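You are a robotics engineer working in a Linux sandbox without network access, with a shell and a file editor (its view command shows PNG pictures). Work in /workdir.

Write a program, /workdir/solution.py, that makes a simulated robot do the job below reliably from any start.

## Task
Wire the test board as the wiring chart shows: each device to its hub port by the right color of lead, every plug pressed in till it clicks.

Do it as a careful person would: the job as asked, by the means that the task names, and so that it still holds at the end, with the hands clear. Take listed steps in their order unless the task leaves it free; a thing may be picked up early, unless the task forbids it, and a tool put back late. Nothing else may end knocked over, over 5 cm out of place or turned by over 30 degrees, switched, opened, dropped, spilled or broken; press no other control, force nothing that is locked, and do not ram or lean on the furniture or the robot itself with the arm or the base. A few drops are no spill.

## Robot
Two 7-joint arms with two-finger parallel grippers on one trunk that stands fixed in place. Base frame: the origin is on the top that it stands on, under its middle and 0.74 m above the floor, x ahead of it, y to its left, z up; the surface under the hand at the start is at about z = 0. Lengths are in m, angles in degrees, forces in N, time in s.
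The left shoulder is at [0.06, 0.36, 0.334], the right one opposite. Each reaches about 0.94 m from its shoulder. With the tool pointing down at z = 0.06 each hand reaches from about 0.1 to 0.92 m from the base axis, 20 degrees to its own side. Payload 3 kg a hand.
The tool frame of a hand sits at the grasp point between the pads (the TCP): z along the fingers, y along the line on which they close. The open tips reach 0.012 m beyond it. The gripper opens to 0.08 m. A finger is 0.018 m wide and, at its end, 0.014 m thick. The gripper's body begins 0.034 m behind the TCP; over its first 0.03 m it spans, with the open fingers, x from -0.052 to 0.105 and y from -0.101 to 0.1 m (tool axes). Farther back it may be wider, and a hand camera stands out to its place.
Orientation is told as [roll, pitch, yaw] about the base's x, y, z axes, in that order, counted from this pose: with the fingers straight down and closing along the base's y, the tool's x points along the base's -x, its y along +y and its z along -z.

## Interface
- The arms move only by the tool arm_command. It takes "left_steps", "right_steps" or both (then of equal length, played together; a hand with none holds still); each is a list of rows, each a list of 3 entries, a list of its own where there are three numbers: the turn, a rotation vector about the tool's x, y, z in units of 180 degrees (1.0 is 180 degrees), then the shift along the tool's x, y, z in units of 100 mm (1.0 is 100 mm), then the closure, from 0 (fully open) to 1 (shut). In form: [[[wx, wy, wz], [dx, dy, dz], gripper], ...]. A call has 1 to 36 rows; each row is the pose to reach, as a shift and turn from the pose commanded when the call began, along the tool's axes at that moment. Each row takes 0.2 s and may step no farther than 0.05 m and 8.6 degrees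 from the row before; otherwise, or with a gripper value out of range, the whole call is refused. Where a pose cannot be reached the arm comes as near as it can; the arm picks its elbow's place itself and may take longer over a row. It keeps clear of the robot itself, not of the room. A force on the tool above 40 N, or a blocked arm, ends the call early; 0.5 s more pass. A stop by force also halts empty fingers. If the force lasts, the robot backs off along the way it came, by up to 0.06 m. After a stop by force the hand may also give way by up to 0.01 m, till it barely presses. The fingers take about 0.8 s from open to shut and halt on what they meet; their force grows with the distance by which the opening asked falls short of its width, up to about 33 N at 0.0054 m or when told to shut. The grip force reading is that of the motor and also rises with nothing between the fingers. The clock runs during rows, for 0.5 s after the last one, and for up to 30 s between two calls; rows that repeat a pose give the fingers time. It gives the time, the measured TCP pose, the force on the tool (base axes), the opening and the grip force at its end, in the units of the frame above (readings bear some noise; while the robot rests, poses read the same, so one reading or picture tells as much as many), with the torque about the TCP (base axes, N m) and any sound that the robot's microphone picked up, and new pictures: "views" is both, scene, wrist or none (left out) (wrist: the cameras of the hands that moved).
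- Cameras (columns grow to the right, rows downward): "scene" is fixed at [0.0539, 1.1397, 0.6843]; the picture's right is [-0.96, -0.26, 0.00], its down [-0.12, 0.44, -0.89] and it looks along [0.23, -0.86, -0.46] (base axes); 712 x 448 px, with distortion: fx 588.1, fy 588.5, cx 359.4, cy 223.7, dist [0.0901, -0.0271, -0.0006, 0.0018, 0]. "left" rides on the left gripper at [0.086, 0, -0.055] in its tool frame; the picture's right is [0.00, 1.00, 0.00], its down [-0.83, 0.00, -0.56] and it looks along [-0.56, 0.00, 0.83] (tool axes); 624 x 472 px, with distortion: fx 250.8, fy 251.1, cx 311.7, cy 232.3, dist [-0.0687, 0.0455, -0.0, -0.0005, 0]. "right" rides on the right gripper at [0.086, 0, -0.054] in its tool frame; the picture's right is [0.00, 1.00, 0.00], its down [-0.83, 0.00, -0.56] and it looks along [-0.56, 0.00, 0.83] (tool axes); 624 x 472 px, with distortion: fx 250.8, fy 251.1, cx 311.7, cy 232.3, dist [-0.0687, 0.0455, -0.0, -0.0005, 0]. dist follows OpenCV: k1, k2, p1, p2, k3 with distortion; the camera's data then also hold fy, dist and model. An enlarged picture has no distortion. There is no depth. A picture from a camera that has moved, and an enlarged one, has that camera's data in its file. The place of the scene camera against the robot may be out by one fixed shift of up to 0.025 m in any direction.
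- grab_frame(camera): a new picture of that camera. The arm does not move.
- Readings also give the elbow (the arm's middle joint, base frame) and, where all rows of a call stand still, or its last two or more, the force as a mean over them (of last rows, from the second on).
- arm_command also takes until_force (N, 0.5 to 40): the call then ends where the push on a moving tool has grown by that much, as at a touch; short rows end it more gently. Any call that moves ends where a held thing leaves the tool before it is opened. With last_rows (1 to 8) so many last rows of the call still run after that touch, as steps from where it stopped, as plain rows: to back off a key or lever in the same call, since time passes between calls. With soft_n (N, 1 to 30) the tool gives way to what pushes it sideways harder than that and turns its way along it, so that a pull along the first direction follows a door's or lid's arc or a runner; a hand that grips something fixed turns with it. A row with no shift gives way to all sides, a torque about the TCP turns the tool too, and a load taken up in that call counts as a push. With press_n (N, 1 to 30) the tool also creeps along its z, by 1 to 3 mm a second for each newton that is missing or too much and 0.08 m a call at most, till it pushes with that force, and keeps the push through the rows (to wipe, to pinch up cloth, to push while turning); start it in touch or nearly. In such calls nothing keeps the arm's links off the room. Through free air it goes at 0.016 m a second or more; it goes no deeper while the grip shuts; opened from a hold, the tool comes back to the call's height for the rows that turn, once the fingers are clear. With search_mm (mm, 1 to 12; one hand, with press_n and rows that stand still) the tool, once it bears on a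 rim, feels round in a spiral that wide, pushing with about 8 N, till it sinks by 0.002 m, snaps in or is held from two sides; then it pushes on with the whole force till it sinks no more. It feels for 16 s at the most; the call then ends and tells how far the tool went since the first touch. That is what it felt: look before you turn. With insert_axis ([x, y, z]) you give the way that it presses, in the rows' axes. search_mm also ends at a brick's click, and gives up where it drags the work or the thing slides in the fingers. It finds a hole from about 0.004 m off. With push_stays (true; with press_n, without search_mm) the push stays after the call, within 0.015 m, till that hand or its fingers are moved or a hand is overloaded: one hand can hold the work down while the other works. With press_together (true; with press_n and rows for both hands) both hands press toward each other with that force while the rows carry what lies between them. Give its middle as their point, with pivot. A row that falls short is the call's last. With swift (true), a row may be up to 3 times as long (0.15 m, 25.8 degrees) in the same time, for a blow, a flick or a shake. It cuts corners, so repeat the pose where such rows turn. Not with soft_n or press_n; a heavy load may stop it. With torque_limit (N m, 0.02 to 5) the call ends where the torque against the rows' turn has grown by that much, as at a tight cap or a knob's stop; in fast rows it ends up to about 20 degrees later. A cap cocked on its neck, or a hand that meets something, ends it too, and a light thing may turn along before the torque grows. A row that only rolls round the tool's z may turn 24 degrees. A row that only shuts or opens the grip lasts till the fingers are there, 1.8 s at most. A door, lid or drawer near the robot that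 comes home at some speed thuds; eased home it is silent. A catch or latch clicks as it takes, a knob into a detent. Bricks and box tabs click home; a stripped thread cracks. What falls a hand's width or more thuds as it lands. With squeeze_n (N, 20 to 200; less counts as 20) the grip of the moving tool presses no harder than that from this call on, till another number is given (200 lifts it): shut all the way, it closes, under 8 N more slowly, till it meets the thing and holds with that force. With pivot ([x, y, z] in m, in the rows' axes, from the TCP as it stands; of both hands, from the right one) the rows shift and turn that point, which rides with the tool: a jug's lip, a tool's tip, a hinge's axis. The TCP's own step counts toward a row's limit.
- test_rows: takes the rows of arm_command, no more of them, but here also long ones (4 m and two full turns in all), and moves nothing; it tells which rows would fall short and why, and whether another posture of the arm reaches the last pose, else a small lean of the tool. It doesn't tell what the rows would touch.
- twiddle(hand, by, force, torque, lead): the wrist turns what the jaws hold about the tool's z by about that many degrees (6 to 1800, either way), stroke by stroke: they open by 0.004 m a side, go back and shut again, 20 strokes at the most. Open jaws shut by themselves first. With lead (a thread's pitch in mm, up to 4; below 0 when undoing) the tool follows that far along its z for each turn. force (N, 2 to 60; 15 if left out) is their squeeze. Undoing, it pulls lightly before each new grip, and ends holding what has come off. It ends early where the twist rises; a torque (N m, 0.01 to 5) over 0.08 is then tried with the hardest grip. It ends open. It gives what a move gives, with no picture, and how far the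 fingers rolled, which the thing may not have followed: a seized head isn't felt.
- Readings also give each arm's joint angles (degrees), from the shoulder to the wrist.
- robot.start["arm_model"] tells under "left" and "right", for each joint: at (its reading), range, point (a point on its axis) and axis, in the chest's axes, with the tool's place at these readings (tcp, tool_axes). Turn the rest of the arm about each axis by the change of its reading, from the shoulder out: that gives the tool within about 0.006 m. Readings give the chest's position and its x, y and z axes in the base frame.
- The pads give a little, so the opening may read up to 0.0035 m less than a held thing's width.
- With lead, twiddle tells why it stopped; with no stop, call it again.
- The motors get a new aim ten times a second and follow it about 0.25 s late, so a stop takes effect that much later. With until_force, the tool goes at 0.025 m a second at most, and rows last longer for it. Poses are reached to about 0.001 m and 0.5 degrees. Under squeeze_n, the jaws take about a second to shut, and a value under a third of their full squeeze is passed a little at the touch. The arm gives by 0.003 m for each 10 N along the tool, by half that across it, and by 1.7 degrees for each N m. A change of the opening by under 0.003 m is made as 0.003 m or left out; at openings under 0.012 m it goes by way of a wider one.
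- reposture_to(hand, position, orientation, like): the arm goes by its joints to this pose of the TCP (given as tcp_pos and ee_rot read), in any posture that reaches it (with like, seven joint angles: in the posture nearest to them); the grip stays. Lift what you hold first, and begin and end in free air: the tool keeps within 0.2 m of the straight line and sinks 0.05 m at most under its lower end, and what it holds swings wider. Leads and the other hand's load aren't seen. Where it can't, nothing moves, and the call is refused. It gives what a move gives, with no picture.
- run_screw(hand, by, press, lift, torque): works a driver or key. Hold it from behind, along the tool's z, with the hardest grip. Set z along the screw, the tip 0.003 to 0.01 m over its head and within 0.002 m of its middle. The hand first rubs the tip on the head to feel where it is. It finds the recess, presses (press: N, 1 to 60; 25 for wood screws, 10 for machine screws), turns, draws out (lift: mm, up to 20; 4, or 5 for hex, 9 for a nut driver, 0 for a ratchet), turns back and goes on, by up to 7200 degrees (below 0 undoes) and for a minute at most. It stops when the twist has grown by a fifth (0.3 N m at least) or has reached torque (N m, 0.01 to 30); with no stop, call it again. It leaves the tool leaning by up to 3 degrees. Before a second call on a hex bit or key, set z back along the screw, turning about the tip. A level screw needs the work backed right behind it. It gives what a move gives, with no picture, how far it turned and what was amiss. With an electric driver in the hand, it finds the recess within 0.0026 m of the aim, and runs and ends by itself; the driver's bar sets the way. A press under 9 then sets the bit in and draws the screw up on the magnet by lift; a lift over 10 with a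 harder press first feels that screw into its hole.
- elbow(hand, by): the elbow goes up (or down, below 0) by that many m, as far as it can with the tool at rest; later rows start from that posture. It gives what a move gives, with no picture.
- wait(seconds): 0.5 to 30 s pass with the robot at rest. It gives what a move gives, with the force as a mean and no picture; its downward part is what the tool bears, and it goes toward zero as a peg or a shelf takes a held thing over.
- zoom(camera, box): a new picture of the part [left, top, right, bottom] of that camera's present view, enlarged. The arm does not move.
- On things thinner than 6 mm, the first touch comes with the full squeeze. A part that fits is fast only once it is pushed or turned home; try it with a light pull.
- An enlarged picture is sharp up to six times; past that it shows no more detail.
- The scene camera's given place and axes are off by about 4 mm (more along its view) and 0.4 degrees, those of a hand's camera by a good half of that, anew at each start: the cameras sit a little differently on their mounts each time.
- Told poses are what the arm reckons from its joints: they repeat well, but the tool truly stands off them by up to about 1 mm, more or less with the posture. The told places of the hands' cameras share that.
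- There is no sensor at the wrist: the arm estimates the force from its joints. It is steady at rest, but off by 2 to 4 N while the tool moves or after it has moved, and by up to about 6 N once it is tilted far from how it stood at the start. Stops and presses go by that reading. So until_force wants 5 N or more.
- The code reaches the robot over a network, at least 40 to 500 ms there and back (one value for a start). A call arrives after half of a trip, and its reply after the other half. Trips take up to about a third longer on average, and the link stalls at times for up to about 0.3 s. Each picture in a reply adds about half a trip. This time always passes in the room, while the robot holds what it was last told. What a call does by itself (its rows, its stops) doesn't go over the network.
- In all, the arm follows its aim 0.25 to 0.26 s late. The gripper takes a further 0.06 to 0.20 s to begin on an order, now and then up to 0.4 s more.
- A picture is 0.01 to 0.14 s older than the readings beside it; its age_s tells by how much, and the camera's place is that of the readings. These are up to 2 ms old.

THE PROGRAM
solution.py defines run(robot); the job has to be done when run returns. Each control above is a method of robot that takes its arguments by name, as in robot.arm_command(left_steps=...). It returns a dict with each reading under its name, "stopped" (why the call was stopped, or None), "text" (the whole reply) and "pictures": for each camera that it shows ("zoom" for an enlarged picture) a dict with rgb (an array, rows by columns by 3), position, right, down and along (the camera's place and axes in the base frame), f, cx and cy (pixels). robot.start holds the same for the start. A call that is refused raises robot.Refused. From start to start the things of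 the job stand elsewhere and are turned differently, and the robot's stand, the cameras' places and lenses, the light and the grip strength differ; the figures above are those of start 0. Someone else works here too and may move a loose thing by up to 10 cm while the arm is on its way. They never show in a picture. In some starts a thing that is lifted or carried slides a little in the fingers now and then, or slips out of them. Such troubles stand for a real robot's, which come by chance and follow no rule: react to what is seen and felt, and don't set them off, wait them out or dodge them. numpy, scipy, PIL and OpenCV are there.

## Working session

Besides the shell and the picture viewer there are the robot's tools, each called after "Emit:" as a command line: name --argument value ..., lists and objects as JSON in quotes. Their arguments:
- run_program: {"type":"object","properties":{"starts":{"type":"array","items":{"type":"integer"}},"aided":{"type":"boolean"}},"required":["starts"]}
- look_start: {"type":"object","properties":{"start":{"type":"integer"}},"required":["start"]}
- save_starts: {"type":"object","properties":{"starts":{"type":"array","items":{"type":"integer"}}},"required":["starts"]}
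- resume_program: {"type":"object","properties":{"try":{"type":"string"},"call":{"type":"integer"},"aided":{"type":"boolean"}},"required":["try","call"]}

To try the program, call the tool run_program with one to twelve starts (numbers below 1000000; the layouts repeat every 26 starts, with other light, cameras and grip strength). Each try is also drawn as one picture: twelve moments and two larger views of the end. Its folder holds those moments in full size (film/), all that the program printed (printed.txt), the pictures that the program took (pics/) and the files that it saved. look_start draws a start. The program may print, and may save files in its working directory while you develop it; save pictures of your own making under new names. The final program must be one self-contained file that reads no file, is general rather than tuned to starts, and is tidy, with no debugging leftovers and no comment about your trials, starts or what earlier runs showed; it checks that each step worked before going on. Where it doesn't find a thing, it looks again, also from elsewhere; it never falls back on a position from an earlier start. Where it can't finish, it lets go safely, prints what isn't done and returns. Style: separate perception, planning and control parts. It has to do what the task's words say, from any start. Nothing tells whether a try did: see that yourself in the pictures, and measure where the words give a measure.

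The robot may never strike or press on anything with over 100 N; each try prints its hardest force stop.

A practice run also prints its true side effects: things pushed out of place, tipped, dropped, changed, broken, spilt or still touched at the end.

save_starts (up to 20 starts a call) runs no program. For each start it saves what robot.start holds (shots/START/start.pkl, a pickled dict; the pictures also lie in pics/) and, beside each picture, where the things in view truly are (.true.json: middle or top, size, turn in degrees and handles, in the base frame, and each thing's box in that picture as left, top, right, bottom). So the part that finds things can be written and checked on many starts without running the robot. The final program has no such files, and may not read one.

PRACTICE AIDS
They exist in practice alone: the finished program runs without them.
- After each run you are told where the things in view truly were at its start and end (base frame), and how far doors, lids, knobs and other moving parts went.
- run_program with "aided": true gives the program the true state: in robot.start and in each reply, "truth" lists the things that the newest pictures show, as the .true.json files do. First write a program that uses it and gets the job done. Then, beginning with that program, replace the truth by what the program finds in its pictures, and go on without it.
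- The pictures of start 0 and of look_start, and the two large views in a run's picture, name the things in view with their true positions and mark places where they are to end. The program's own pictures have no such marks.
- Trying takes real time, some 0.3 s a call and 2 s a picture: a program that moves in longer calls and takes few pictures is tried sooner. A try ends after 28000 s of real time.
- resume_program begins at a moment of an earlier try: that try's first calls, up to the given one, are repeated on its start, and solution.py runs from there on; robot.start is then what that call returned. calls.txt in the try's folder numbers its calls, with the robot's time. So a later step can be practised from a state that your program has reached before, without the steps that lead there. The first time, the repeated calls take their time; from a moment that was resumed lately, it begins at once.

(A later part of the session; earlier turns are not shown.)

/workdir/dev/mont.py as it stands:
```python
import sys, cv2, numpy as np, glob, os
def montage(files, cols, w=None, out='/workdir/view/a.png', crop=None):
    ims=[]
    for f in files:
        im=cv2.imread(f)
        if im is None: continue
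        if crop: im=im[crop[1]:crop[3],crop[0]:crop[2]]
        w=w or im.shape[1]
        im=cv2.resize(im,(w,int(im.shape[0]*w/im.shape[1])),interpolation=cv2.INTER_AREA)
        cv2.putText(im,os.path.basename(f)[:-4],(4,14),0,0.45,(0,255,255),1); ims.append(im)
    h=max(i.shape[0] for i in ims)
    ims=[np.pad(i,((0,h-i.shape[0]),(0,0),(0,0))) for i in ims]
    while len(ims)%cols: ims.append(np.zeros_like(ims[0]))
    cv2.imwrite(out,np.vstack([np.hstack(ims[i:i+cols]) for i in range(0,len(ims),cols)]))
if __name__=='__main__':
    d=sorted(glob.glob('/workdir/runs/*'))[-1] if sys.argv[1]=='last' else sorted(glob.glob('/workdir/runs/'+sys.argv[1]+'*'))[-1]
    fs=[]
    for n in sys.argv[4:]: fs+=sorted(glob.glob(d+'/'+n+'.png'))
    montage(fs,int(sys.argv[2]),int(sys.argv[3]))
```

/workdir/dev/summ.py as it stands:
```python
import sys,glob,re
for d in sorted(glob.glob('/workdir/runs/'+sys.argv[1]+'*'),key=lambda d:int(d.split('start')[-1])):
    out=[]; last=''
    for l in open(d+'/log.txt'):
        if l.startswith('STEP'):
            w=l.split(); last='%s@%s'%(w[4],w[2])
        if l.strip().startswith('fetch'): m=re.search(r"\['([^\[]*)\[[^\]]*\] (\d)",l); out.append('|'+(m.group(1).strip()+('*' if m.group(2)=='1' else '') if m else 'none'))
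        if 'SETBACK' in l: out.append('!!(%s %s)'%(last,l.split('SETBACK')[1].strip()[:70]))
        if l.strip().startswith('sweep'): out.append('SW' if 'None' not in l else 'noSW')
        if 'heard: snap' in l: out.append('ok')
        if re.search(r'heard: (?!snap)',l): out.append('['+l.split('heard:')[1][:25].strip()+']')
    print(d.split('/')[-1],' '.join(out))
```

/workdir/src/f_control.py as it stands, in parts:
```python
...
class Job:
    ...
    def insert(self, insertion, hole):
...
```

Emit:
run_program --starts '[100,101,102,103,104,105,106,107,108,109,110,111]'

```text
start 100: the program ran to its end; ended at 1113 s after 575 calls; force stops 0; side effects: none; picture: runs/034_start100/film.png
truly, at the start (base frame, m): red lead middle [0.351, 0.39, 0.004]; red plug middle [0.336, 0.291, 0.008], turned -175.0 degrees; red plug middle [0.386, 0.296, 0.008], turned -175.0 degrees; yellow plug middle [0.286, -0.267, 0.008], turned -174.0 degrees; blue lead middle [0.402, -0.38, 0.004]; blue plug middle [0.391, -0.28, 0.008], turned 171.0 degrees; blue plug middle [0.441, -0.287, 0.008], turned -8.0 degrees; green lead middle [0.223, 0.346, 0.004]; green plug middle [0.153, 0.275, 0.008], turned 150.0 degrees; green plug middle [0.196, 0.25, 0.008], turned -30.0 degrees; purple lead middle [0.476, 0.365, 0.004]; purple plug middle [0.427, 0.278, 0.008], turned -15.0 degrees; purple plug middle [0.475, 0.265, 0.008], turned 165.0 degrees; wiring chart middle [0.616, 0.126, 0.133], turned -94.0 degrees; parts carton middle [0.687, -0.43, 0.032], turned -90.0 degrees; parts bin middle [0.675, -0.43, 0.038], turned -92.0 degrees
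truly, at the end (base frame, m): red lead middle [0.304, 0.095, 0.077]; red plug middle [0.26, 0.049, 0.05], turned 49.0 degrees; red plug middle [0.333, 0.16, 0.05], turned 17.0 degrees; yellow lead middle [0.311, 0.039, 0.073]; yellow plug middle [0.261, -0.015, 0.05], turned -164.0 degrees; yellow plug middle [0.332, 0.081, 0.05], turned -146.0 degrees; blue lead middle [0.317, 0.065, 0.069]; blue plug middle [0.26, 0.081, 0.05], turned -136.0 degrees; blue plug middle [0.332, 0.0, 0.05], turned -60.0 degrees; green lead middle [0.302, -0.067, 0.067]; green plug middle [0.332, -0.08, 0.05], turned -166.0 degrees; green plug middle [0.26, -0.081, 0.05], turned -71.0 degrees; purple lead middle [0.288, -0.134, 0.057]; purple plug middle [0.332, -0.16, 0.05], turned -15.0 degrees; purple plug middle [0.26, -0.049, 0.05], turned -73.0 degrees
Done: red lead from device 1 to port 2.
Done: yellow lead from device 2 to port 4.
Done: green lead from device 4 to port 6.
Done: blue lead from device 3 to port 1.
Done: purple lead from device 5 to port 5.
calls 574 pics 104 cpu 136 seated 10

start 101: the program ran to its end; ended at 1368 s after 726 calls; force stops 0; side effects: none; picture: runs/034_start101/film.png
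truly, at the start (base frame, m): red lead middle [0.328, 0.32, 0.004]; red plug middle [0.314, 0.221, 0.008], turned -174.0 degrees; red plug middle [0.363, 0.226, 0.008], turned -174.0 degrees; yellow lead middle [0.198, -0.461, 0.004]; yellow plug middle [0.172, -0.365, 0.008], turned 1.0 degrees; yellow plug middle [0.221, -0.364, 0.008], turned -179.0 degrees; blue lead middle [0.451, -0.463, 0.004]; blue plug middle [0.452, -0.363, 0.008], turned 164.0 degrees; blue plug middle [0.501, -0.376, 0.008], turned -15.0 degrees; purple lead middle [0.446, 0.277, 0.004]; purple plug middle [0.471, 0.18, 0.008], turned 29.0 degrees; purple plug middle [0.515, 0.205, 0.008], turned -151.0 degrees; wiring chart middle [0.57, -0.096, 0.133], turned -80.0 degrees; parts carton middle [0.687, -0.53, 0.032], turned -90.0 degrees; parts bin middle [0.675, -0.53, 0.038], turned -92.0 degrees; parts carton middle [0.687, 0.45, 0.032], turned -85.0 degrees
truly, at the end (base frame, m): red lead middle [0.282, 0.006, 0.073]; red plug middle [0.332, 0.06, 0.05], turned -122.0 degrees; red plug middle [0.26, -0.053, 0.05], turned -57.0 degrees; yellow lead middle [0.316, -0.089, 0.093]; yellow plug middle [0.332, -0.021, 0.05], turned 24.0 degrees; yellow plug middle [0.26, -0.116, 0.05], turned 133.0 degrees; blue lead middle [0.324, -0.061, 0.069]; blue plug middle [0.261, -0.02, 0.05], turned 153.0 degrees; blue plug middle [0.332, -0.099, 0.05], turned -29.0 degrees; green lead middle [0.304, -0.17, 0.061]; green plug middle [0.332, -0.18, 0.05], turned -161.0 degrees; green plug middle [0.26, -0.18, 0.05], turned -47.0 degrees; purple lead middle [0.283, -0.212, 0.089]; purple plug middle [0.26, -0.148, 0.05], turned -46.0 degrees; purple plug middle [0.332, -0.26, 0.05],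 turned 161.0 degrees
Setback: the purple plug cannot be made out in the right hand
Setback: the yellow plug could not be made out well enough
Setback: the yellow plug could not be made out well enough
Setback: the left hand fell short of its aim: stopped in row 5 (left hand): the force on the tool changed by as much as was asked; the commanded pose now lies on the row's line, as far along as the tool got
Done: red lead from device 1 to port 2.
Done: yellow lead from device 2 to port 4.
Done: green lead from device 4 to port 6.
Done: blue lead from device 3 to port 1.
Done: purple lead from device 5 to port 5.
calls 719 pics 123 cpu 155 seated 10

start 102: the program ran to its end; ended at 1238 s after 568 calls; force stops 0; side effects: none; picture: runs/034_start102/film.png
truly, at the start (base frame, m): red lead middle [0.362, 0.275, 0.004]; red plug middle [0.347, 0.176, 0.008], turned -175.0 degrees; red plug middle [0.396, 0.181, 0.008], turned -175.0 degrees; yellow lead middle [0.229, -0.486, 0.004]; yellow plug middle [0.163, -0.411, 0.008], turned 27.0 degrees; yellow plug middle [0.208, -0.388, 0.008], turned -154.0 degrees; blue lead middle [0.379, -0.482, 0.004]; blue plug middle [0.386, -0.383, 0.008], turned 160.0 degrees; blue plug middle [0.433, -0.398, 0.008], turned -18.0 degrees; green lead middle [0.25, 0.239, 0.004]; green plug middle [0.171, 0.178, 0.008], turned 142.0 degrees; green plug middle [0.211, 0.148, 0.008], turned -37.0 degrees; purple lead middle [0.491, 0.261, 0.004]; purple plug middle [0.464, 0.165, 0.008], turned -1.0 degrees; purple plug middle [0.514, 0.163, 0.008], turned 179.0 degrees; wiring chart middle [0.612, -0.174, 0.133], turned -84.0 degrees
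truly, at the end (base frame, m): red lead middle [0.281, 0.007, 0.078]; red plug middle [0.331, 0.06, 0.05], turned -151.0 degrees; red plug middle [0.26, -0.053, 0.05], turned -50.0 degrees; yellow lead middle [0.317, -0.095, 0.084]; yellow plug middle [0.332, -0.021, 0.05], turned 22.0 degrees; yellow plug middle [0.26, -0.117, 0.051], turned 114.0 degrees; blue lead middle [0.288, -0.071, 0.064]; blue plug middle [0.332, -0.1, 0.05], turned -34.0 degrees; blue plug middle [0.26, -0.019, 0.05], turned 135.0 degrees; green lead middle [0.291, -0.21, 0.065]; green plug middle [0.26, -0.18, 0.05], turned -29.0 degrees; green plug middle [0.331, -0.18, 0.05], turned 166.0 degrees; purple lead middle [0.288, -0.213, 0.073]; purple plug middle [0.26, -0.148, 0.05], turned -68.0 degrees; purple plug middle [0.332, -0.26, 0.05], turned 90.0 degrees
Done: red lead from device 1 to port 2.
Done: yellow lead from device 2 to port 4.
Done: green lead from device 4 to port 6.
Done: blue lead from device 3 to port 1.
Done: purple lead from device 5 to port 5.
calls 568 pics 96 cpu 126 seated 10

start 103: the program ran to its end; ended at 1078 s after 598 calls; force stops 0; side effects: none; picture: runs/034_start103/film.png
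truly, at the start (base frame, m): red lead middle [0.367, 0.25, 0.004]; red plug middle [0.324, 0.16, 0.008], turned 169.0 degrees; red plug middle [0.373, 0.15, 0.008], turned 169.0 degrees; yellow lead middle [0.335, -0.494, 0.004]; yellow plug middle [0.265, -0.423, 0.008], turned 30.0 degrees; yellow plug middle [0.309, -0.398, 0.008], turned -150.0 degrees; blue lead middle [0.408, -0.47, 0.004]; blue plug middle [0.374, -0.376, 0.008], turned -176.0 degrees; blue plug middle [0.424, -0.371, 0.008], turned 6.0 degrees; purple lead middle [0.5, 0.304, 0.004]; purple plug middle [0.44, 0.224, 0.008], turned -23.0 degrees; purple plug middle [0.486, 0.205, 0.008], turned 157.0 degrees; wiring chart middle [0.592, -0.105, 0.133], turned -80.0 degrees; parts carton middle [0.687, 0.45, 0.032], turned -85.0 degrees; parts carton middle [0.687, -0.53, 0.032], turned -90.0 degrees; parts bin middle [0.675, 0.45, 0.038], turned -87.0 degrees
truly, at the end (base frame, m): red lead middle [0.317, -0.017, 0.068]; red plug middle [0.26, -0.053, 0.05], turned -19.0 degrees; red plug middle [0.332, 0.059, 0.05], turned -137.0 degrees; yellow lead middle [0.284, -0.078, 0.107]; yellow plug middle [0.26, -0.117, 0.05], turned 108.0 degrees; yellow plug middle [0.331, -0.021, 0.05], turned 42.0 degrees; blue lead middle [0.278, -0.111, 0.082]; blue plug middle [0.26, -0.021, 0.05], turned 120.0 degrees; blue plug middle [0.332, -0.1, 0.05], turned 150.0 degrees; green lead middle [0.302, -0.164, 0.067]; green plug middle [0.331, -0.18, 0.05], turned -179.0 degrees; green plug middle [0.26, -0.18, 0.05], turned -73.0 degrees; purple lead middle [0.291, -0.208, 0.06]; purple plug middle [0.26, -0.148, 0.05], turned -46.0 degrees; purple plug middle [0.332, -0.26, 0.05], turned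 117.0 degrees
Done: red lead from device 1 to port 2.
Done: yellow lead from device 2 to port 4.
Done: green lead from device 4 to port 6.
Done: blue lead from device 3 to port 1.
Done: purple lead from device 5 to port 5.
calls 597 pics 103 cpu 133 seated 10

start 104: the program ran to its end; ended at 1376 s after 738 calls; force stops 0; side effects: none; picture: runs/034_start104/film.png
truly, at the start (base frame, m): red lead middle [0.308, 0.374, 0.005]; red plug middle [0.339, 0.278, 0.007], turned 33.0 degrees; red plug middle [0.381, 0.306, 0.007], turned 31.0 degrees; yellow lead middle [0.288, -0.389, 0.004]; yellow plug middle [0.219, -0.316, 0.008], turned 29.0 degrees; yellow plug middle [0.263, -0.292, 0.008], turned -151.0 degrees; blue lead middle [0.385, -0.355, 0.004]; blue plug middle [0.366, -0.257, 0.008], turned 176.0 degrees; blue plug middle [0.416, -0.26, 0.008], turned -3.0 degrees; green lead middle [0.283, 0.393, 0.004]; green plug middle [0.238, 0.305, 0.008], turned 168.0 degrees; green plug middle [0.286, 0.293, 0.008], turned -9.0 degrees; purple lead middle [0.455, 0.373, 0.004]; purple plug middle [0.43, 0.276, 0.008], turned 0.0 degrees; purple plug middle [0.48, 0.276, 0.008], turned 180.0 degrees; wiring chart middle [0.625, 0.061, 0.133], turned -96.0 degrees
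truly, at the end (base frame, m): red lead middle [0.277, 0.139, 0.067]; red plug middle [0.26, 0.049, 0.05], turned 46.0 degrees; red plug middle [0.332, 0.16, 0.05], turned 43.0 degrees; yellow lead middle [0.298, 0.054, 0.082]; yellow plug middle [0.261, -0.016, 0.05], turned -156.0 degrees; yellow plug middle [0.332, 0.081, 0.05], turned -139.0 degrees; blue lead middle [0.286, 0.032, 0.067]; blue plug middle [0.332, 0.0, 0.05], turned -51.0 degrees; blue plug middle [0.26, 0.08, 0.05], turned -123.0 degrees; green lead middle [0.305, -0.067, 0.069]; green plug middle [0.332, -0.08, 0.05], turned -168.0 degrees; green plug middle [0.26, -0.08, 0.05], turned -61.0 degrees; purple lead middle [0.267, -0.135, 0.089]; purple plug middle [0.332, -0.16, 0.05], turned -32.0 degrees; purple plug middle [0.26, -0.049, 0.05], turned -165.0 degrees
Setback: the purple plug cannot be made out in the right hand
Setback: the purple plug cannot be made out in the right hand
Setback: the right hand missed the purple plug
Setback: the right hand missed the purple plug
Setback: the right hand missed the purple plug
Done: red lead from device 1 to port 2.
Done: yellow lead from device 2 to port 4.
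Done: green lead from device 4 to port 6.
Done: blue lead from device 3 to port 1.
Done: purple lead from device 5 to port 5.
calls 734 pics 130 cpu 198 seated 10

start 105: the program ran to its end; ended at 1039 s after 608 calls; force stops 0; side effects: none; picture: runs/034_start105/film.png
truly, at the start (base frame, m): red lead middle [0.352, 0.412, 0.004]; red plug middle [0.344, 0.312, 0.008], turned -171.0 degrees; red plug middle [0.393, 0.321, 0.008], turned -171.0 degrees; yellow lead middle [0.306, -0.359, 0.004]; yellow plug middle [0.278, -0.263, 0.008], turned 2.0 degrees; yellow plug middle [0.327, -0.261, 0.008], turned -178.0 degrees; blue lead middle [0.483, -0.372, 0.004]; blue plug middle [0.419, -0.296, 0.008], turned -156.0 degrees; blue plug middle [0.464, -0.274, 0.008], turned 26.0 degrees; green lead middle [0.263, 0.338, 0.004]; green plug middle [0.185, 0.276, 0.008], turned 143.0 degrees; green plug middle [0.225, 0.246, 0.008], turned -37.0 degrees; purple lead middle [0.44, 0.397, 0.004]; purple plug middle [0.457, 0.298, 0.008], turned 24.0 degrees; purple plug middle [0.502, 0.319, 0.008], turned -156.0 degrees; wiring chart middle [0.653, 0.041, 0.133], turned -87.0 degrees
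truly, at the end (base frame, m): red lead middle [0.279, 0.143, 0.076]; red plug middle [0.26, 0.048, 0.05], turned 77.0 degrees; red plug middle [0.332, 0.16, 0.05], turned 14.0 degrees; yellow lead middle [0.285, 0.07, 0.071]; yellow plug middle [0.332, 0.08, 0.05], turned -150.0 degrees; yellow plug middle [0.261, -0.015, 0.05], turned -138.0 degrees; blue lead middle [0.297, 0.032, 0.063]; blue plug middle [0.332, -0.001, 0.05], turned -63.0 degrees; blue plug middle [0.261, 0.08, 0.05], turned -118.0 degrees; green lead middle [0.297, -0.094, 0.065]; green plug middle [0.331, -0.081, 0.051], turned -135.0 degrees; green plug middle [0.26, -0.081, 0.05], turned -74.0 degrees; purple lead middle [0.278, -0.137, 0.062]; purple plug middle [0.332, -0.161, 0.05], turned -27.0 degrees; purple plug middle [0.26, -0.048, 0.05], turned -61.0 degrees
Done: red lead from device 1 to port 2.
Done: yellow lead from device 2 to port 4.
Done: green lead from device 4 to port 6.
Done: blue lead from device 3 to port 1.
Done: purple lead from device 5 to port 5.
calls 607 pics 108 cpu 140 seated 10

start 106: the program ran to its end; ended at 1220 s after 559 calls; force stops 0; side effects: none; picture: runs/034_start106/film.png
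truly, at the start (base frame, m): red lead middle [0.299, 0.374, 0.004]; red plug middle [0.332, 0.276, 0.008], turned -147.0 degrees; red plug middle [0.37, 0.31, 0.008], turned -152.0 degrees; yellow lead middle [0.255, -0.354, 0.004]; yellow plug middle [0.219, -0.262, 0.008], turned 7.0 degrees; yellow plug middle [0.268, -0.255, 0.008], turned -173.0 degrees; blue lead middle [0.464, -0.342, 0.004]; blue plug middle [0.395, -0.269, 0.008], turned -152.0 degrees; blue plug middle [0.439, -0.245, 0.008], turned 29.0 degrees; green lead middle [0.252, 0.38, 0.005]; green plug middle [0.203, 0.295, 0.007], turned -16.0 degrees; green plug middle [0.241, 0.28, 0.007], turned -17.0 degrees; purple lead middle [0.454, 0.348, 0.004]; purple plug middle [0.421, 0.253, 0.008], turned -4.0 degrees; purple plug middle [0.471, 0.25, 0.008], turned 176.0 degrees; wiring chart middle [0.606, 0.024, 0.133], turned -92.0 degrees
truly, at the end (base frame, m): red lead middle [0.301, 0.096, 0.079]; red plug middle [0.26, 0.049, 0.05], turned 45.0 degrees; red plug middle [0.332, 0.16, 0.05], turned 23.0 degrees; yellow lead middle [0.3, 0.04, 0.064]; yellow plug middle [0.259, -0.016, 0.05], turned -133.0 degrees; yellow plug middle [0.332, 0.081, 0.05], turned -138.0 degrees; blue lead middle [0.316, 0.064, 0.069]; blue plug middle [0.26, 0.08, 0.05], turned -136.0 degrees; blue plug middle [0.332, 0.0, 0.05], turned -34.0 degrees; green lead middle [0.301, -0.07, 0.062]; green plug middle [0.331, -0.08, 0.05], turned -152.0 degrees; green plug middle [0.26, -0.08, 0.05], turned -75.0 degrees; purple lead middle [0.298, -0.106, 0.071]; purple plug middle [0.331, -0.16, 0.05], turned -43.0 degrees; purple plug middle [0.26, -0.048, 0.05], turned -72.0 degrees
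Done: red lead from device 1 to port 2.
Done: yellow lead from device 2 to port 4.
Done: green lead from device 4 to port 6.
Done: blue lead from device 3 to port 1.
Done: purple lead from device 5 to port 5.
calls 559 pics 93 cpu 142 seated 10

start 107: the program ran to its end; ended at 1338 s after 627 calls; force stops 0; side effects: none; picture: runs/034_start107/film.png
truly, at the start (base frame, m): red lead middle [0.478, 0.196, 0.005]; red plug middle [0.446, 0.104, 0.008], turned -11.0 degrees; red plug middle [0.495, 0.095, 0.008], turned 169.0 degrees; yellow lead middle [0.274, -0.477, 0.004]; yellow plug middle [0.215, -0.397, 0.008], turned 22.0 degrees; yellow plug middle [0.262, -0.378, 0.008], turned -159.0 degrees; blue lead middle [0.463, -0.451, 0.004]; blue plug middle [0.392, -0.38, 0.008], turned -151.0 degrees; blue plug middle [0.436, -0.354, 0.008], turned 31.0 degrees; green lead middle [0.149, 0.145, 0.004]; green plug middle [0.138, 0.046, 0.008], turned -172.0 degrees; green plug middle [0.187, 0.053, 0.008], turned 8.0 degrees; purple lead middle [0.433, 0.283, 0.004]; purple plug middle [0.46, 0.187, 0.008], turned -179.0 degrees; wiring chart middle [0.591, -0.218, 0.133], turned -84.0 degrees; parts carton middle [0.687, -0.53, 0.032], turned -90.0 degrees
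truly, at the end (base frame, m): red lead middle [0.293, 0.007, 0.072]; red plug middle [0.331, 0.06, 0.05], turned -86.0 degrees; red plug middle [0.26, -0.052, 0.05], turned -39.0 degrees; yellow lead middle [0.267, -0.078, 0.107]; yellow plug middle [0.259, -0.116, 0.05], turned 108.0 degrees; yellow plug middle [0.332, -0.02, 0.05], turned -30.0 degrees; blue lead middle [0.273, -0.107, 0.085]; blue plug middle [0.26, -0.021, 0.05], turned 106.0 degrees; blue plug middle [0.332, -0.1, 0.05], turned 119.0 degrees; green lead middle [0.302, -0.161, 0.066]; green plug middle [0.332, -0.179, 0.05], turned 167.0 degrees; green plug middle [0.26, -0.181, 0.05], turned -63.0 degrees; purple lead middle [0.294, -0.208, 0.064]; purple plug middle [0.26, -0.148, 0.05], turned -33.0 degrees; purple plug middle [0.333, -0.26, 0.05], turned 119.0 degrees
Done: red lead from device 1 to port 2.
Done: yellow lead from device 2 to port 4.
Done: green lead from device 4 to port 6.
Done: blue lead from device 3 to port 1.
Done: purple lead from device 5 to port 5.
calls 625 pics 105 cpu 144 seated 10

start 108: the program ran to its end; ended at 1226 s after 636 calls; force stops 0; side effects: none; picture: runs/034_start108/film.png
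truly, at the start (base frame, m): red lead middle [0.35, 0.421, 0.004]; red plug middle [0.327, 0.323, 0.008], turned -180.0 degrees; red plug middle [0.377, 0.324, 0.008], turned -179.0 degrees; yellow lead middle [0.21, -0.332, 0.004]; yellow plug middle [0.22, -0.233, 0.008], turned -20.0 degrees; yellow plug middle [0.267, -0.251, 0.008], turned 159.0 degrees; blue lead middle [0.339, -0.335, 0.004]; blue plug middle [0.353, -0.236, 0.008], turned 156.0 degrees; blue plug middle [0.399, -0.255, 0.008], turned -22.0 degrees; green lead middle [0.215, 0.46, 0.004]; green plug middle [0.188, 0.364, 0.008], turned 178.0 degrees; green plug middle [0.237, 0.363, 0.008], turned -1.0 degrees; purple lead middle [0.389, 0.499, 0.005]; purple plug middle [0.362, 0.402, 0.007], turned 178.0 degrees; purple plug middle [0.411, 0.401, 0.007], turned 178.0 degrees; wiring chart middle [0.612, 0.104, 0.133], turned -89.0 degrees
truly, at the end (base frame, m): red lead middle [0.289, 0.164, 0.072]; red plug middle [0.331, 0.21, 0.05], turned -89.0 degrees; red plug middle [0.26, 0.099, 0.05], turned 62.0 degrees; yellow lead middle [0.299, 0.085, 0.073]; yellow plug middle [0.26, 0.034, 0.05], turned -169.0 degrees; yellow plug middle [0.332, 0.131, 0.05], turned -147.0 degrees; blue lead middle [0.287, 0.09, 0.066]; blue plug middle [0.332, 0.05, 0.05], turned -58.0 degrees; blue plug middle [0.261, 0.13, 0.05], turned -138.0 degrees; green lead middle [0.28, -0.012, 0.11]; green plug middle [0.26, -0.03, 0.05], turned 45.0 degrees; green plug middle [0.332, -0.03, 0.05], turned -165.0 degrees; purple lead middle [0.301, -0.065, 0.06]; purple plug middle [0.259, 0.002, 0.05], turned -46.0 degrees; purple plug middle [0.332, -0.11, 0.05], turned -17.0 degrees
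Setback: the green plug could not be made out well enough
Setback: the green plug cannot be made out in the right hand
Done: red lead from device 1 to port 2.
Done: yellow lead from device 2 to port 4.
Done: green lead from device 4 to port 6.
Done: blue lead from device 3 to port 1.
Done: purple lead from device 5 to port 5.
calls 628 pics 107 cpu 135 seated 10

start 109: the program ran to its end; ended at 1020 s after 581 calls; force stops 0; side effects: none; picture: runs/034_start109/film.png
truly, at the start (base frame, m): red lead middle [0.377, 0.368, 0.004]; red plug middle [0.321, 0.285, 0.008], turned 160.0 degrees; red plug middle [0.367, 0.268, 0.008], turned -16.0 degrees; yellow lead middle [0.283, -0.4, 0.004]; yellow plug middle [0.277, -0.3, 0.008], turned -11.0 degrees; yellow plug middle [0.326, -0.31, 0.008], turned 169.0 degrees; blue lead middle [0.454, -0.404, 0.004]; blue plug middle [0.389, -0.328, 0.008], turned -155.0 degrees; blue plug middle [0.434, -0.306, 0.008], turned 27.0 degrees; green lead middle [0.209, 0.395, 0.004]; green plug middle [0.168, 0.305, 0.008], turned 170.0 degrees; green plug middle [0.217, 0.296, 0.008], turned -10.0 degrees; purple lead middle [0.409, 0.341, 0.005]; purple plug middle [0.433, 0.243, 0.007], turned 29.0 degrees; purple plug middle [0.476, 0.268, 0.007], turned 27.0 degrees; wiring chart middle [0.644, 0.071, 0.133], turned -88.0 degrees
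truly, at the end (base frame, m): red lead middle [0.282, 0.147, 0.086]; red plug middle [0.261, 0.049, 0.05], turned 70.0 degrees; red plug middle [0.333, 0.161, 0.05], turned 16.0 degrees; yellow lead middle [0.296, 0.05, 0.072]; yellow plug middle [0.26, -0.016, 0.05], turned -146.0 degrees; yellow plug middle [0.332, 0.081, 0.05], turned -147.0 degrees; blue lead middle [0.294, 0.033, 0.064]; blue plug middle [0.332, -0.001, 0.05], turned -57.0 degrees; blue plug middle [0.26, 0.08, 0.05], turned -120.0 degrees; green lead middle [0.305, -0.086, 0.066]; green plug middle [0.331, -0.079, 0.051], turned -162.0 degrees; green plug middle [0.26, -0.08, 0.05], turned -72.0 degrees; purple lead middle [0.302, -0.122, 0.069]; purple plug middle [0.26, -0.048, 0.05], turned -27.0 degrees; purple plug middle [0.332, -0.16, 0.05], turned -44.0 degrees
Done: red lead from device 1 to port 2.
Done: yellow lead from device 2 to port 4.
Done: green lead from device 4 to port 6.
Done: blue lead from device 3 to port 1.
Done: purple lead from device 5 to port 5.
calls 579 pics 103 cpu 131 seated 10

start 110: the program ran to its end; ended at 1091 s after 606 calls; force stops 0; side effects: none; picture: runs/034_start110/film.png
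truly, at the start (base frame, m): red lead middle [0.345, 0.416, 0.004]; red plug middle [0.333, 0.317, 0.008], turned -173.0 degrees; red plug middle [0.383, 0.323, 0.008], turned -173.0 degrees; yellow lead middle [0.254, -0.417, 0.004]; yellow plug middle [0.24, -0.318, 0.008], turned -7.0 degrees; yellow plug middle [0.29, -0.324, 0.008], turned 173.0 degrees; blue lead middle [0.51, -0.381, 0.004]; blue plug middle [0.431, -0.319, 0.008], turned -144.0 degrees; blue plug middle [0.471, -0.288, 0.008], turned 38.0 degrees; green lead middle [0.214, 0.352, 0.004]; green plug middle [0.206, 0.252, 0.008], turned -170.0 degrees; green plug middle [0.255, 0.261, 0.008], turned 10.0 degrees; purple lead middle [0.575, 0.365, 0.004]; purple plug middle [0.516, 0.284, 0.008], turned -22.0 degrees; purple plug middle [0.562, 0.266, 0.008], turned 158.0 degrees; wiring chart middle [0.633, -0.04, 0.133], turned -85.0 degrees
truly, at the end (base frame, m): red lead middle [0.293, 0.105, 0.076]; red plug middle [0.26, 0.049, 0.05], turned 75.0 degrees; red plug middle [0.332, 0.161, 0.05], turned 15.0 degrees; yellow lead middle [0.291, 0.044, 0.077]; yellow plug middle [0.26, -0.016, 0.05], turned -145.0 degrees; yellow plug middle [0.332, 0.08, 0.051], turned -141.0 degrees; blue lead middle [0.294, 0.03, 0.066]; blue plug middle [0.332, -0.001, 0.05], turned -57.0 degrees; blue plug middle [0.261, 0.079, 0.05], turned -128.0 degrees; green lead middle [0.303, -0.066, 0.069]; green plug middle [0.332, -0.08, 0.05], turned -168.0 degrees; green plug middle [0.26, -0.08, 0.05], turned -60.0 degrees; purple lead middle [0.279, -0.139, 0.071]; purple plug middle [0.333, -0.16, 0.05], turned -29.0 degrees; purple plug middle [0.26, -0.048, 0.05], turned -80.0 degrees
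Done: red lead from device 1 to port 2.
Done: yellow lead from device 2 to port 4.
Done: green lead from device 4 to port 6.
Done: blue lead from device 3 to port 1.
Done: purple lead from device 5 to port 5.
calls 604 pics 108 cpu 155 seated 10

start 111: the program ran to its end; ended at 1016 s after 561 calls; force stops 0; side effects: none; picture: runs/034_start111/film.png
truly, at the start (base frame, m): red lead middle [0.392, 0.405, 0.006]; red plug middle [0.324, 0.328, 0.007], turned -30.0 degrees; red plug middle [0.367, 0.312, 0.007], turned -30.0 degrees; yellow lead middle [0.195, -0.363, 0.004]; yellow plug middle [0.169, -0.267, 0.008], turned 1.0 degrees; yellow plug middle [0.219, -0.266, 0.008], turned -179.0 degrees; blue lead middle [0.387, -0.413, 0.004]; blue plug middle [0.388, -0.313, 0.008], turned 164.0 degrees; blue plug middle [0.436, -0.325, 0.008], turned -14.0 degrees; green lead middle [0.26, 0.411, 0.004]; green plug middle [0.23, 0.316, 0.008], turned 176.0 degrees; green plug middle [0.279, 0.313, 0.008], turned -3.0 degrees; purple lead middle [0.404, 0.382, 0.007]; purple plug middle [0.412, 0.293, 0.008], turned 15.0 degrees; purple plug middle [0.441, 0.29, 0.007], turned 29.0 degrees; wiring chart middle [0.632, 0.12, 0.133], turned -84.0 degrees
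truly, at the end (base frame, m): red lead middle [0.303, 0.127, 0.077]; red plug middle [0.26, 0.048, 0.05], turned -164.0 degrees; red plug middle [0.332, 0.16, 0.05], turned -163.0 degrees; yellow lead middle [0.299, 0.048, 0.066]; yellow plug middle [0.26, -0.016, 0.05], turned -164.0 degrees; yellow plug middle [0.332, 0.08, 0.05], turned -137.0 degrees; blue lead middle [0.31, 0.072, 0.07]; blue plug middle [0.26, 0.08, 0.05], turned -111.0 degrees; blue plug middle [0.332, 0.0, 0.05], turned -59.0 degrees; green lead middle [0.305, -0.067, 0.07]; green plug middle [0.331, -0.08, 0.05], turned -171.0 degrees; green plug middle [0.26, -0.08, 0.05], turned -47.0 degrees; purple lead middle [0.282, -0.145, 0.099]; purple plug middle [0.26, -0.048, 0.05], turned 78.0 degrees; purple plug middle [0.331, -0.16, 0.05], turned 165.0 degrees
Done: red lead from device 1 to port 2.
Done: yellow lead from device 2 to port 4.
Done: green lead from device 4 to port 6.
Done: blue lead from device 3 to port 1.
Done: purple lead from device 5 to port 5.
calls 560 pics 96 cpu 138 seated 10
```

```bash
cd /workdir; cp -r src /tmp/src_034; python3 dev/summ.py 034; ls runs/034_start104 | grep -v "^p[0-9]\|^step"; grep -n "SETBACK\|near purple\|held.*purple\|fetch" runs/034_start104/log.txt | sed -n 1,60p | cut -c1-200
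```

```text
034_start100 |2.7 blue left ok ok |4.2 yellow left SW ok ok |4.4 purple right ok ok |5.4 red left ok ok |5.8 green right ok ok
034_start101 |1.6 green right ok ok |4.5 blue right ok ok |5.1 red right ok ok |8.7 purple right !!(red@338 the purple plug cannot be made out in the right hand) ok ok |14.0 yellow right |17.2 yellow left* !!(yellow@455 the yellow plug could not be made out well enough) |18.8 yellow right !!(yellow@486 the yellow plug could not be made out well enough) |21.2 yellow left !!(yellow@535 the left hand fell short of its aim: stopped in row 5 (left hand): the) |22.3 yellow left* |2.2 yellow right ok ok
034_start102 |1.2 green right ok ok |1.5 purple right ok ok |5.2 blue right ok ok |6.0 red right ok ok |14.0 yellow right |10.2 yellow right ok ok
034_start103 |3.3 purple right ok ok |4.7 green right ok ok |4.7 red right ok ok |6.0 blue right ok ok |11.7 yellow left* ok SW ok
034_start104 |0.9 green right ok ok |0.9 purple right ok !!(purple@216 the purple plug cannot be made out in the right hand) !!(purple@229 the purple plug cannot be made out in the right hand) |-17.4 purple right !!(purple@247 the right hand missed the purple plug) |-17.4 purple right !!(purple@287 the right hand missed the purple plug) |-19.3 purple right !!(purple@321 the right hand missed the purple plug) |-15.6 purple right ok |2.6 blue left ok ok |5.5 red left ok ok |4.7 yellow left ok ok
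034_start105 |2.6 blue left ok ok |2.8 purple right ok ok |4.1 yellow left ok ok |5.0 red left ok SW SW ok |5.1 green right SW ok ok
034_start106 |2.6 blue left ok ok |3.5 purple right ok ok |4.1 green right SW ok ok |4.3 yellow left SW ok ok |4.7 red left ok ok
034_start107 |3.7 purple right ok ok |4.3 green right ok ok |5.2 red right ok ok |5.9 blue right ok ok |14.0 yellow right |10.2 yellow left SW ok ok
034_start108 |2.8 blue left ok ok |3.5 yellow left SW ok ok |4.2 purple right ok ok |7.3 red left SW ok ok |9.2 green right !!(red@447 the green plug could not be made out well enough) |12.3 green right !!(green@470 the green plug cannot be made out in the right hand) ok ok
034_start109 |2.6 blue left ok ok |4.1 yellow left ok ok |4.9 purple right ok ok |4.2 red left ok ok |6.5 green right ok ok
034_start110 |0.6 green right ok ok |0.9 purple right ok ok |2.6 blue left ok ok |4.6 yellow left ok ok |5.5 red left ok SW SW ok
034_start111 |1.3 green right ok ok |2.6 blue left ok ok |2.9 purple right ok ok |5.0 yellow left SW ok ok |7.5 red left ok ok
bench.pkl
calls.txt
film
film.png
log.txt
pics
pics.pkl
printed.txt
solution.py
41:    fetch ['0.9 green right [0.28  0.277] 0', '2.6 blue left [ 0.414 -0.244] 0', '2.8 purple right [0.428 0.26 ] 0', '2.8 blue left [ 0.364 -0.241] 0']
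143:    fetch ['0.9 purple right [0.429 0.261] 0', '2.6 blue left [ 0.414 -0.244] 0', '2.8 blue left [ 0.364 -0.241] 0', '3.2 purple right [0.478 0.261] 0']
152:    near purple m0.91 tip [429.2 249.4   6.5] axis [ 0.003 -0.998 -0.055] 
159:    held right purple m0.81 tip [11.9  0.5  6. ] axis [ 0.986 -0.005 -0.167] 
170:    held right purple m0.79 tip [13.8  0.5  3.3] axis [ 0.977  0.003 -0.212] 
178:    held left purple m0.92 tip [ 0.5  1.  36.8] axis [-0.026 -0.001  1.   ] 
211:    held left purple m0.96 tip [-0.4 -0.  35.4] axis [-0.024  0.004  1.   ] 
231:    held right purple m0.47 tip [10.4  0.3 -0.2] axis [ 1.     0.009 -0.003] 
232:    SETBACK the purple plug cannot be made out in the right hand
242:    held right purple m0.48 tip [10.4  0.3 -0.2] axis [ 1.     0.009 -0.004] 
243:    SETBACK the purple plug cannot be made out in the right hand
272:    fetch ['-17.4 purple right [ 0.482 -0.213] 0', '-13.7 purple left [ 0.482 -0.213] 0', '-10.4 purple left [ 0.461 -0.218] 1', '-4.2 purple right [ 0.461 -0.217] 1']
284:    near purple m0.86 tip [ 493.4 -210.     7.3] axis [ 0.968  0.247 -0.054] 
288:    SETBACK the right hand missed the purple plug
300:    fetch ['-17.4 purple right [ 0.468 -0.215] 0', '-13.7 purple left [ 0.467 -0.216] 0', '-10.4 purple left [ 0.448 -0.221] 1', '-3.9 purple right [ 0.448 -0.22 ] 1']
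316:    near purple m0.86 tip [ 478.6 -211.4    6.2] axis [ 0.959  0.276 -0.065] 
320:    SETBACK the right hand missed the purple plug
330:    fetch ['-19.3 purple right [ 0.435 -0.218] 0', '-15.6 purple left [ 0.435 -0.218] 0', '-4.6 purple left [ 0.415 -0.224] 1', '-0.5 purple right [ 0.416 -0.224] 1']
338:    near purple m0.66 tip [ 453.  -214.7   16.1] axis [ 0.965  0.263 -0.012] 
342:    SETBACK the right hand missed the purple plug
354:    fetch ['-15.6 purple right [ 0.41 -0.23] 0', '-12.4 purple left [ 0.408 -0.232] 0', '-8.4 purple left [ 0.392 -0.221] 1', '-2.1 purple right [ 0.393 -0.221] 1']
364:    near purple m0.85 tip [ 421.1 -235.     6.9] axis [ 0.883 -0.465 -0.056] 
371:    held right purple m0.67 tip [8.9 0.5 8.1] axis [ 1.    -0.002  0.023] 
380:    held right purple m0.70 tip [8.1 1.6 6.8] axis [ 0.99  -0.029 -0.139] 
388:    held left purple m0.82 tip [-0.5  1.2 36.7] axis [-0.02 -0.02  1.  ] 
397:    held left purple m0.81 tip [-1.4 -0.6 35.5] axis [-0.019 -0.019  1.   ] 
409:    fetch ['2.6 blue left [ 0.415 -0.249] 0', '2.8 blue left [ 0.363 -0.241] 0', '5.4 red left [0.397 0.285] 0', '5.8 red left [0.353 0.246] 0']
512:    fetch ['5.5 red left [0.397 0.285] 0', '6.0 red left [0.353 0.246] 0', '6.7 yellow left [ 0.255 -0.279] 0', '10.2 red right [0.382 0.301] 1']
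628:    fetch ['4.7 yellow left [ 0.255 -0.279] 0', '11.7 yellow left [ 0.265 -0.297] 1', '27.0 yellow left [ 0.221 -0.323] 1', '30.2 yellow right [ 0.267 -0.297] 1']
```

View /workdir/runs/034_start104/film.png

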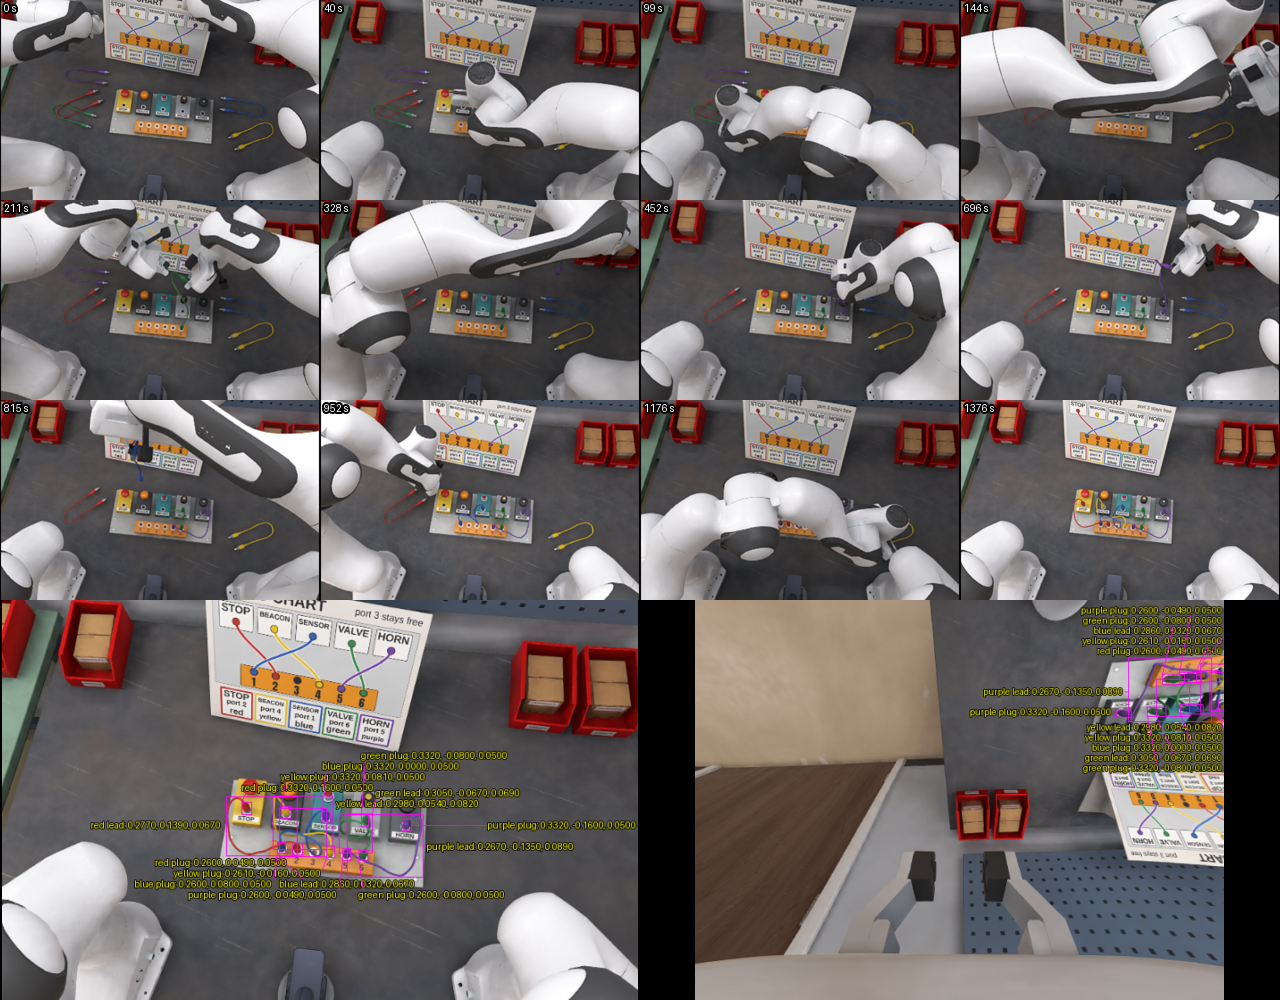

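```bash
cd /workdir && grep -n -B3 "cannot be made out" runs/034_start10[148]/log.txt | grep "pic" ; sed -n 275,290p runs/034_start104/log.txt | cut -c1-180; grep -n -B7 "right hand missed" runs/034_start104/log.txt | grep pic
```

```text
runs/034_start101/log.txt-372-    pic 62 right call 357
runs/034_start104/log.txt-229-    pic 41 left call 226
runs/034_start104/log.txt-230-    pic 42 right call 228
runs/034_start104/log.txt-240-    pic 43 left call 236
runs/034_start104/log.txt-241-    pic 44 right call 238
runs/034_start108/log.txt-528-    pic 85 right call 497
271 t510 arm r [0.2724, -0.5878, 0.57] [-44, -40, -2, 120, -1, 100, -44] F [-0.1, -1.3, 0.0] gap 0.0412   
272 t512 rep r [0.4035, -0.3768, 0.3241] [-4, -33, 0, 150, 3, 68, -107] F [0.2, 0.2, 2.3] gap 0.0412   
273 t515 rep r [0.5048, -0.2122, 0.1331] [18, 11, -1, 136, 5, 44, -166] F [1.0, -1.3, 0.2] gap 0.0412   
    pic 49 right call 275
276 t519 arm r [0.5048, -0.2125, 0.1333] [18, 11, -1, 136, 5, 44, -166] F [0.8, -1.1, 0.0] gap 0.0363   
277 t520 rep r [0.4824, -0.2125, 0.1339] [19, 5, 0, 148, 0, 27, -175] F [2.7, -1.3, 0.2] gap 0.0363   
    pic 50 right call 279
280 t524 arm r [0.4818, -0.2122, 0.0586] [18, 17, 1, 146, -1, 16, -174] F [2.0, -1.2, -0.6] gap 0.0363   
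    pic 51 right call 282
    near purple m0.86 tip [ 493.4 -210.     7.3] axis [ 0.968  0.247 -0.054] 
283 t527 arm r [0.4826, -0.2128, 0.0337] [18, 22, 1, 145, -2, 13, -174] F [2.0, -0.7, 0.1] gap 0.0363   
284 t529 arm r [0.4832, -0.2129, 0.0143] [18, 25, 1, 144, -2, 10, -174] F [2.7, 1.7, -0.2] gap 0.0363 {'until_force': 9}  
285 t530 arm r [0.4831, -0.2129, 0.0142] [18, 25, 1, 144, -2, 10, -174] F [2.6, 1.6, -0.4] gap 0.0076   
    SETBACK the right hand missed the purple plug
286 t532 arm r [0.4831, -0.2129, 0.0142] [18, 25, 1, 144, -2, 10, -174] F [2.7, 1.7, -0.3] gap 0.0235   
287 t533 arm r [0.4831, -0.2134, 0.0836] [16, 13, 3, 147, -2, 20, -174] F [0.8, 0.9, -0.9] gap 0.0235   
281-    pic 50 right call 279
283-    pic 51 right call 282
313-    pic 56 right call 313
315-    pic 57 right call 316
335-    pic 60 right call 335
337-    pic 61 right call 338
```

```bash
cd /workdir && python3 - <<'EOF'
import sys; sys.path.insert(0,'/workdir/dev')
from mont import montage
R='/workdir/runs/034_start'
montage([R+'101/p062.png',R+'104/p041.png',R+'104/p042.png',R+'108/p085.png',R+'104/p050.png',R+'104/p051.png',R+'104/p057.png',R+'104/p061.png'],4,380,crop=(130,150,500,460))
EOF
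```

```text
(no output)
```

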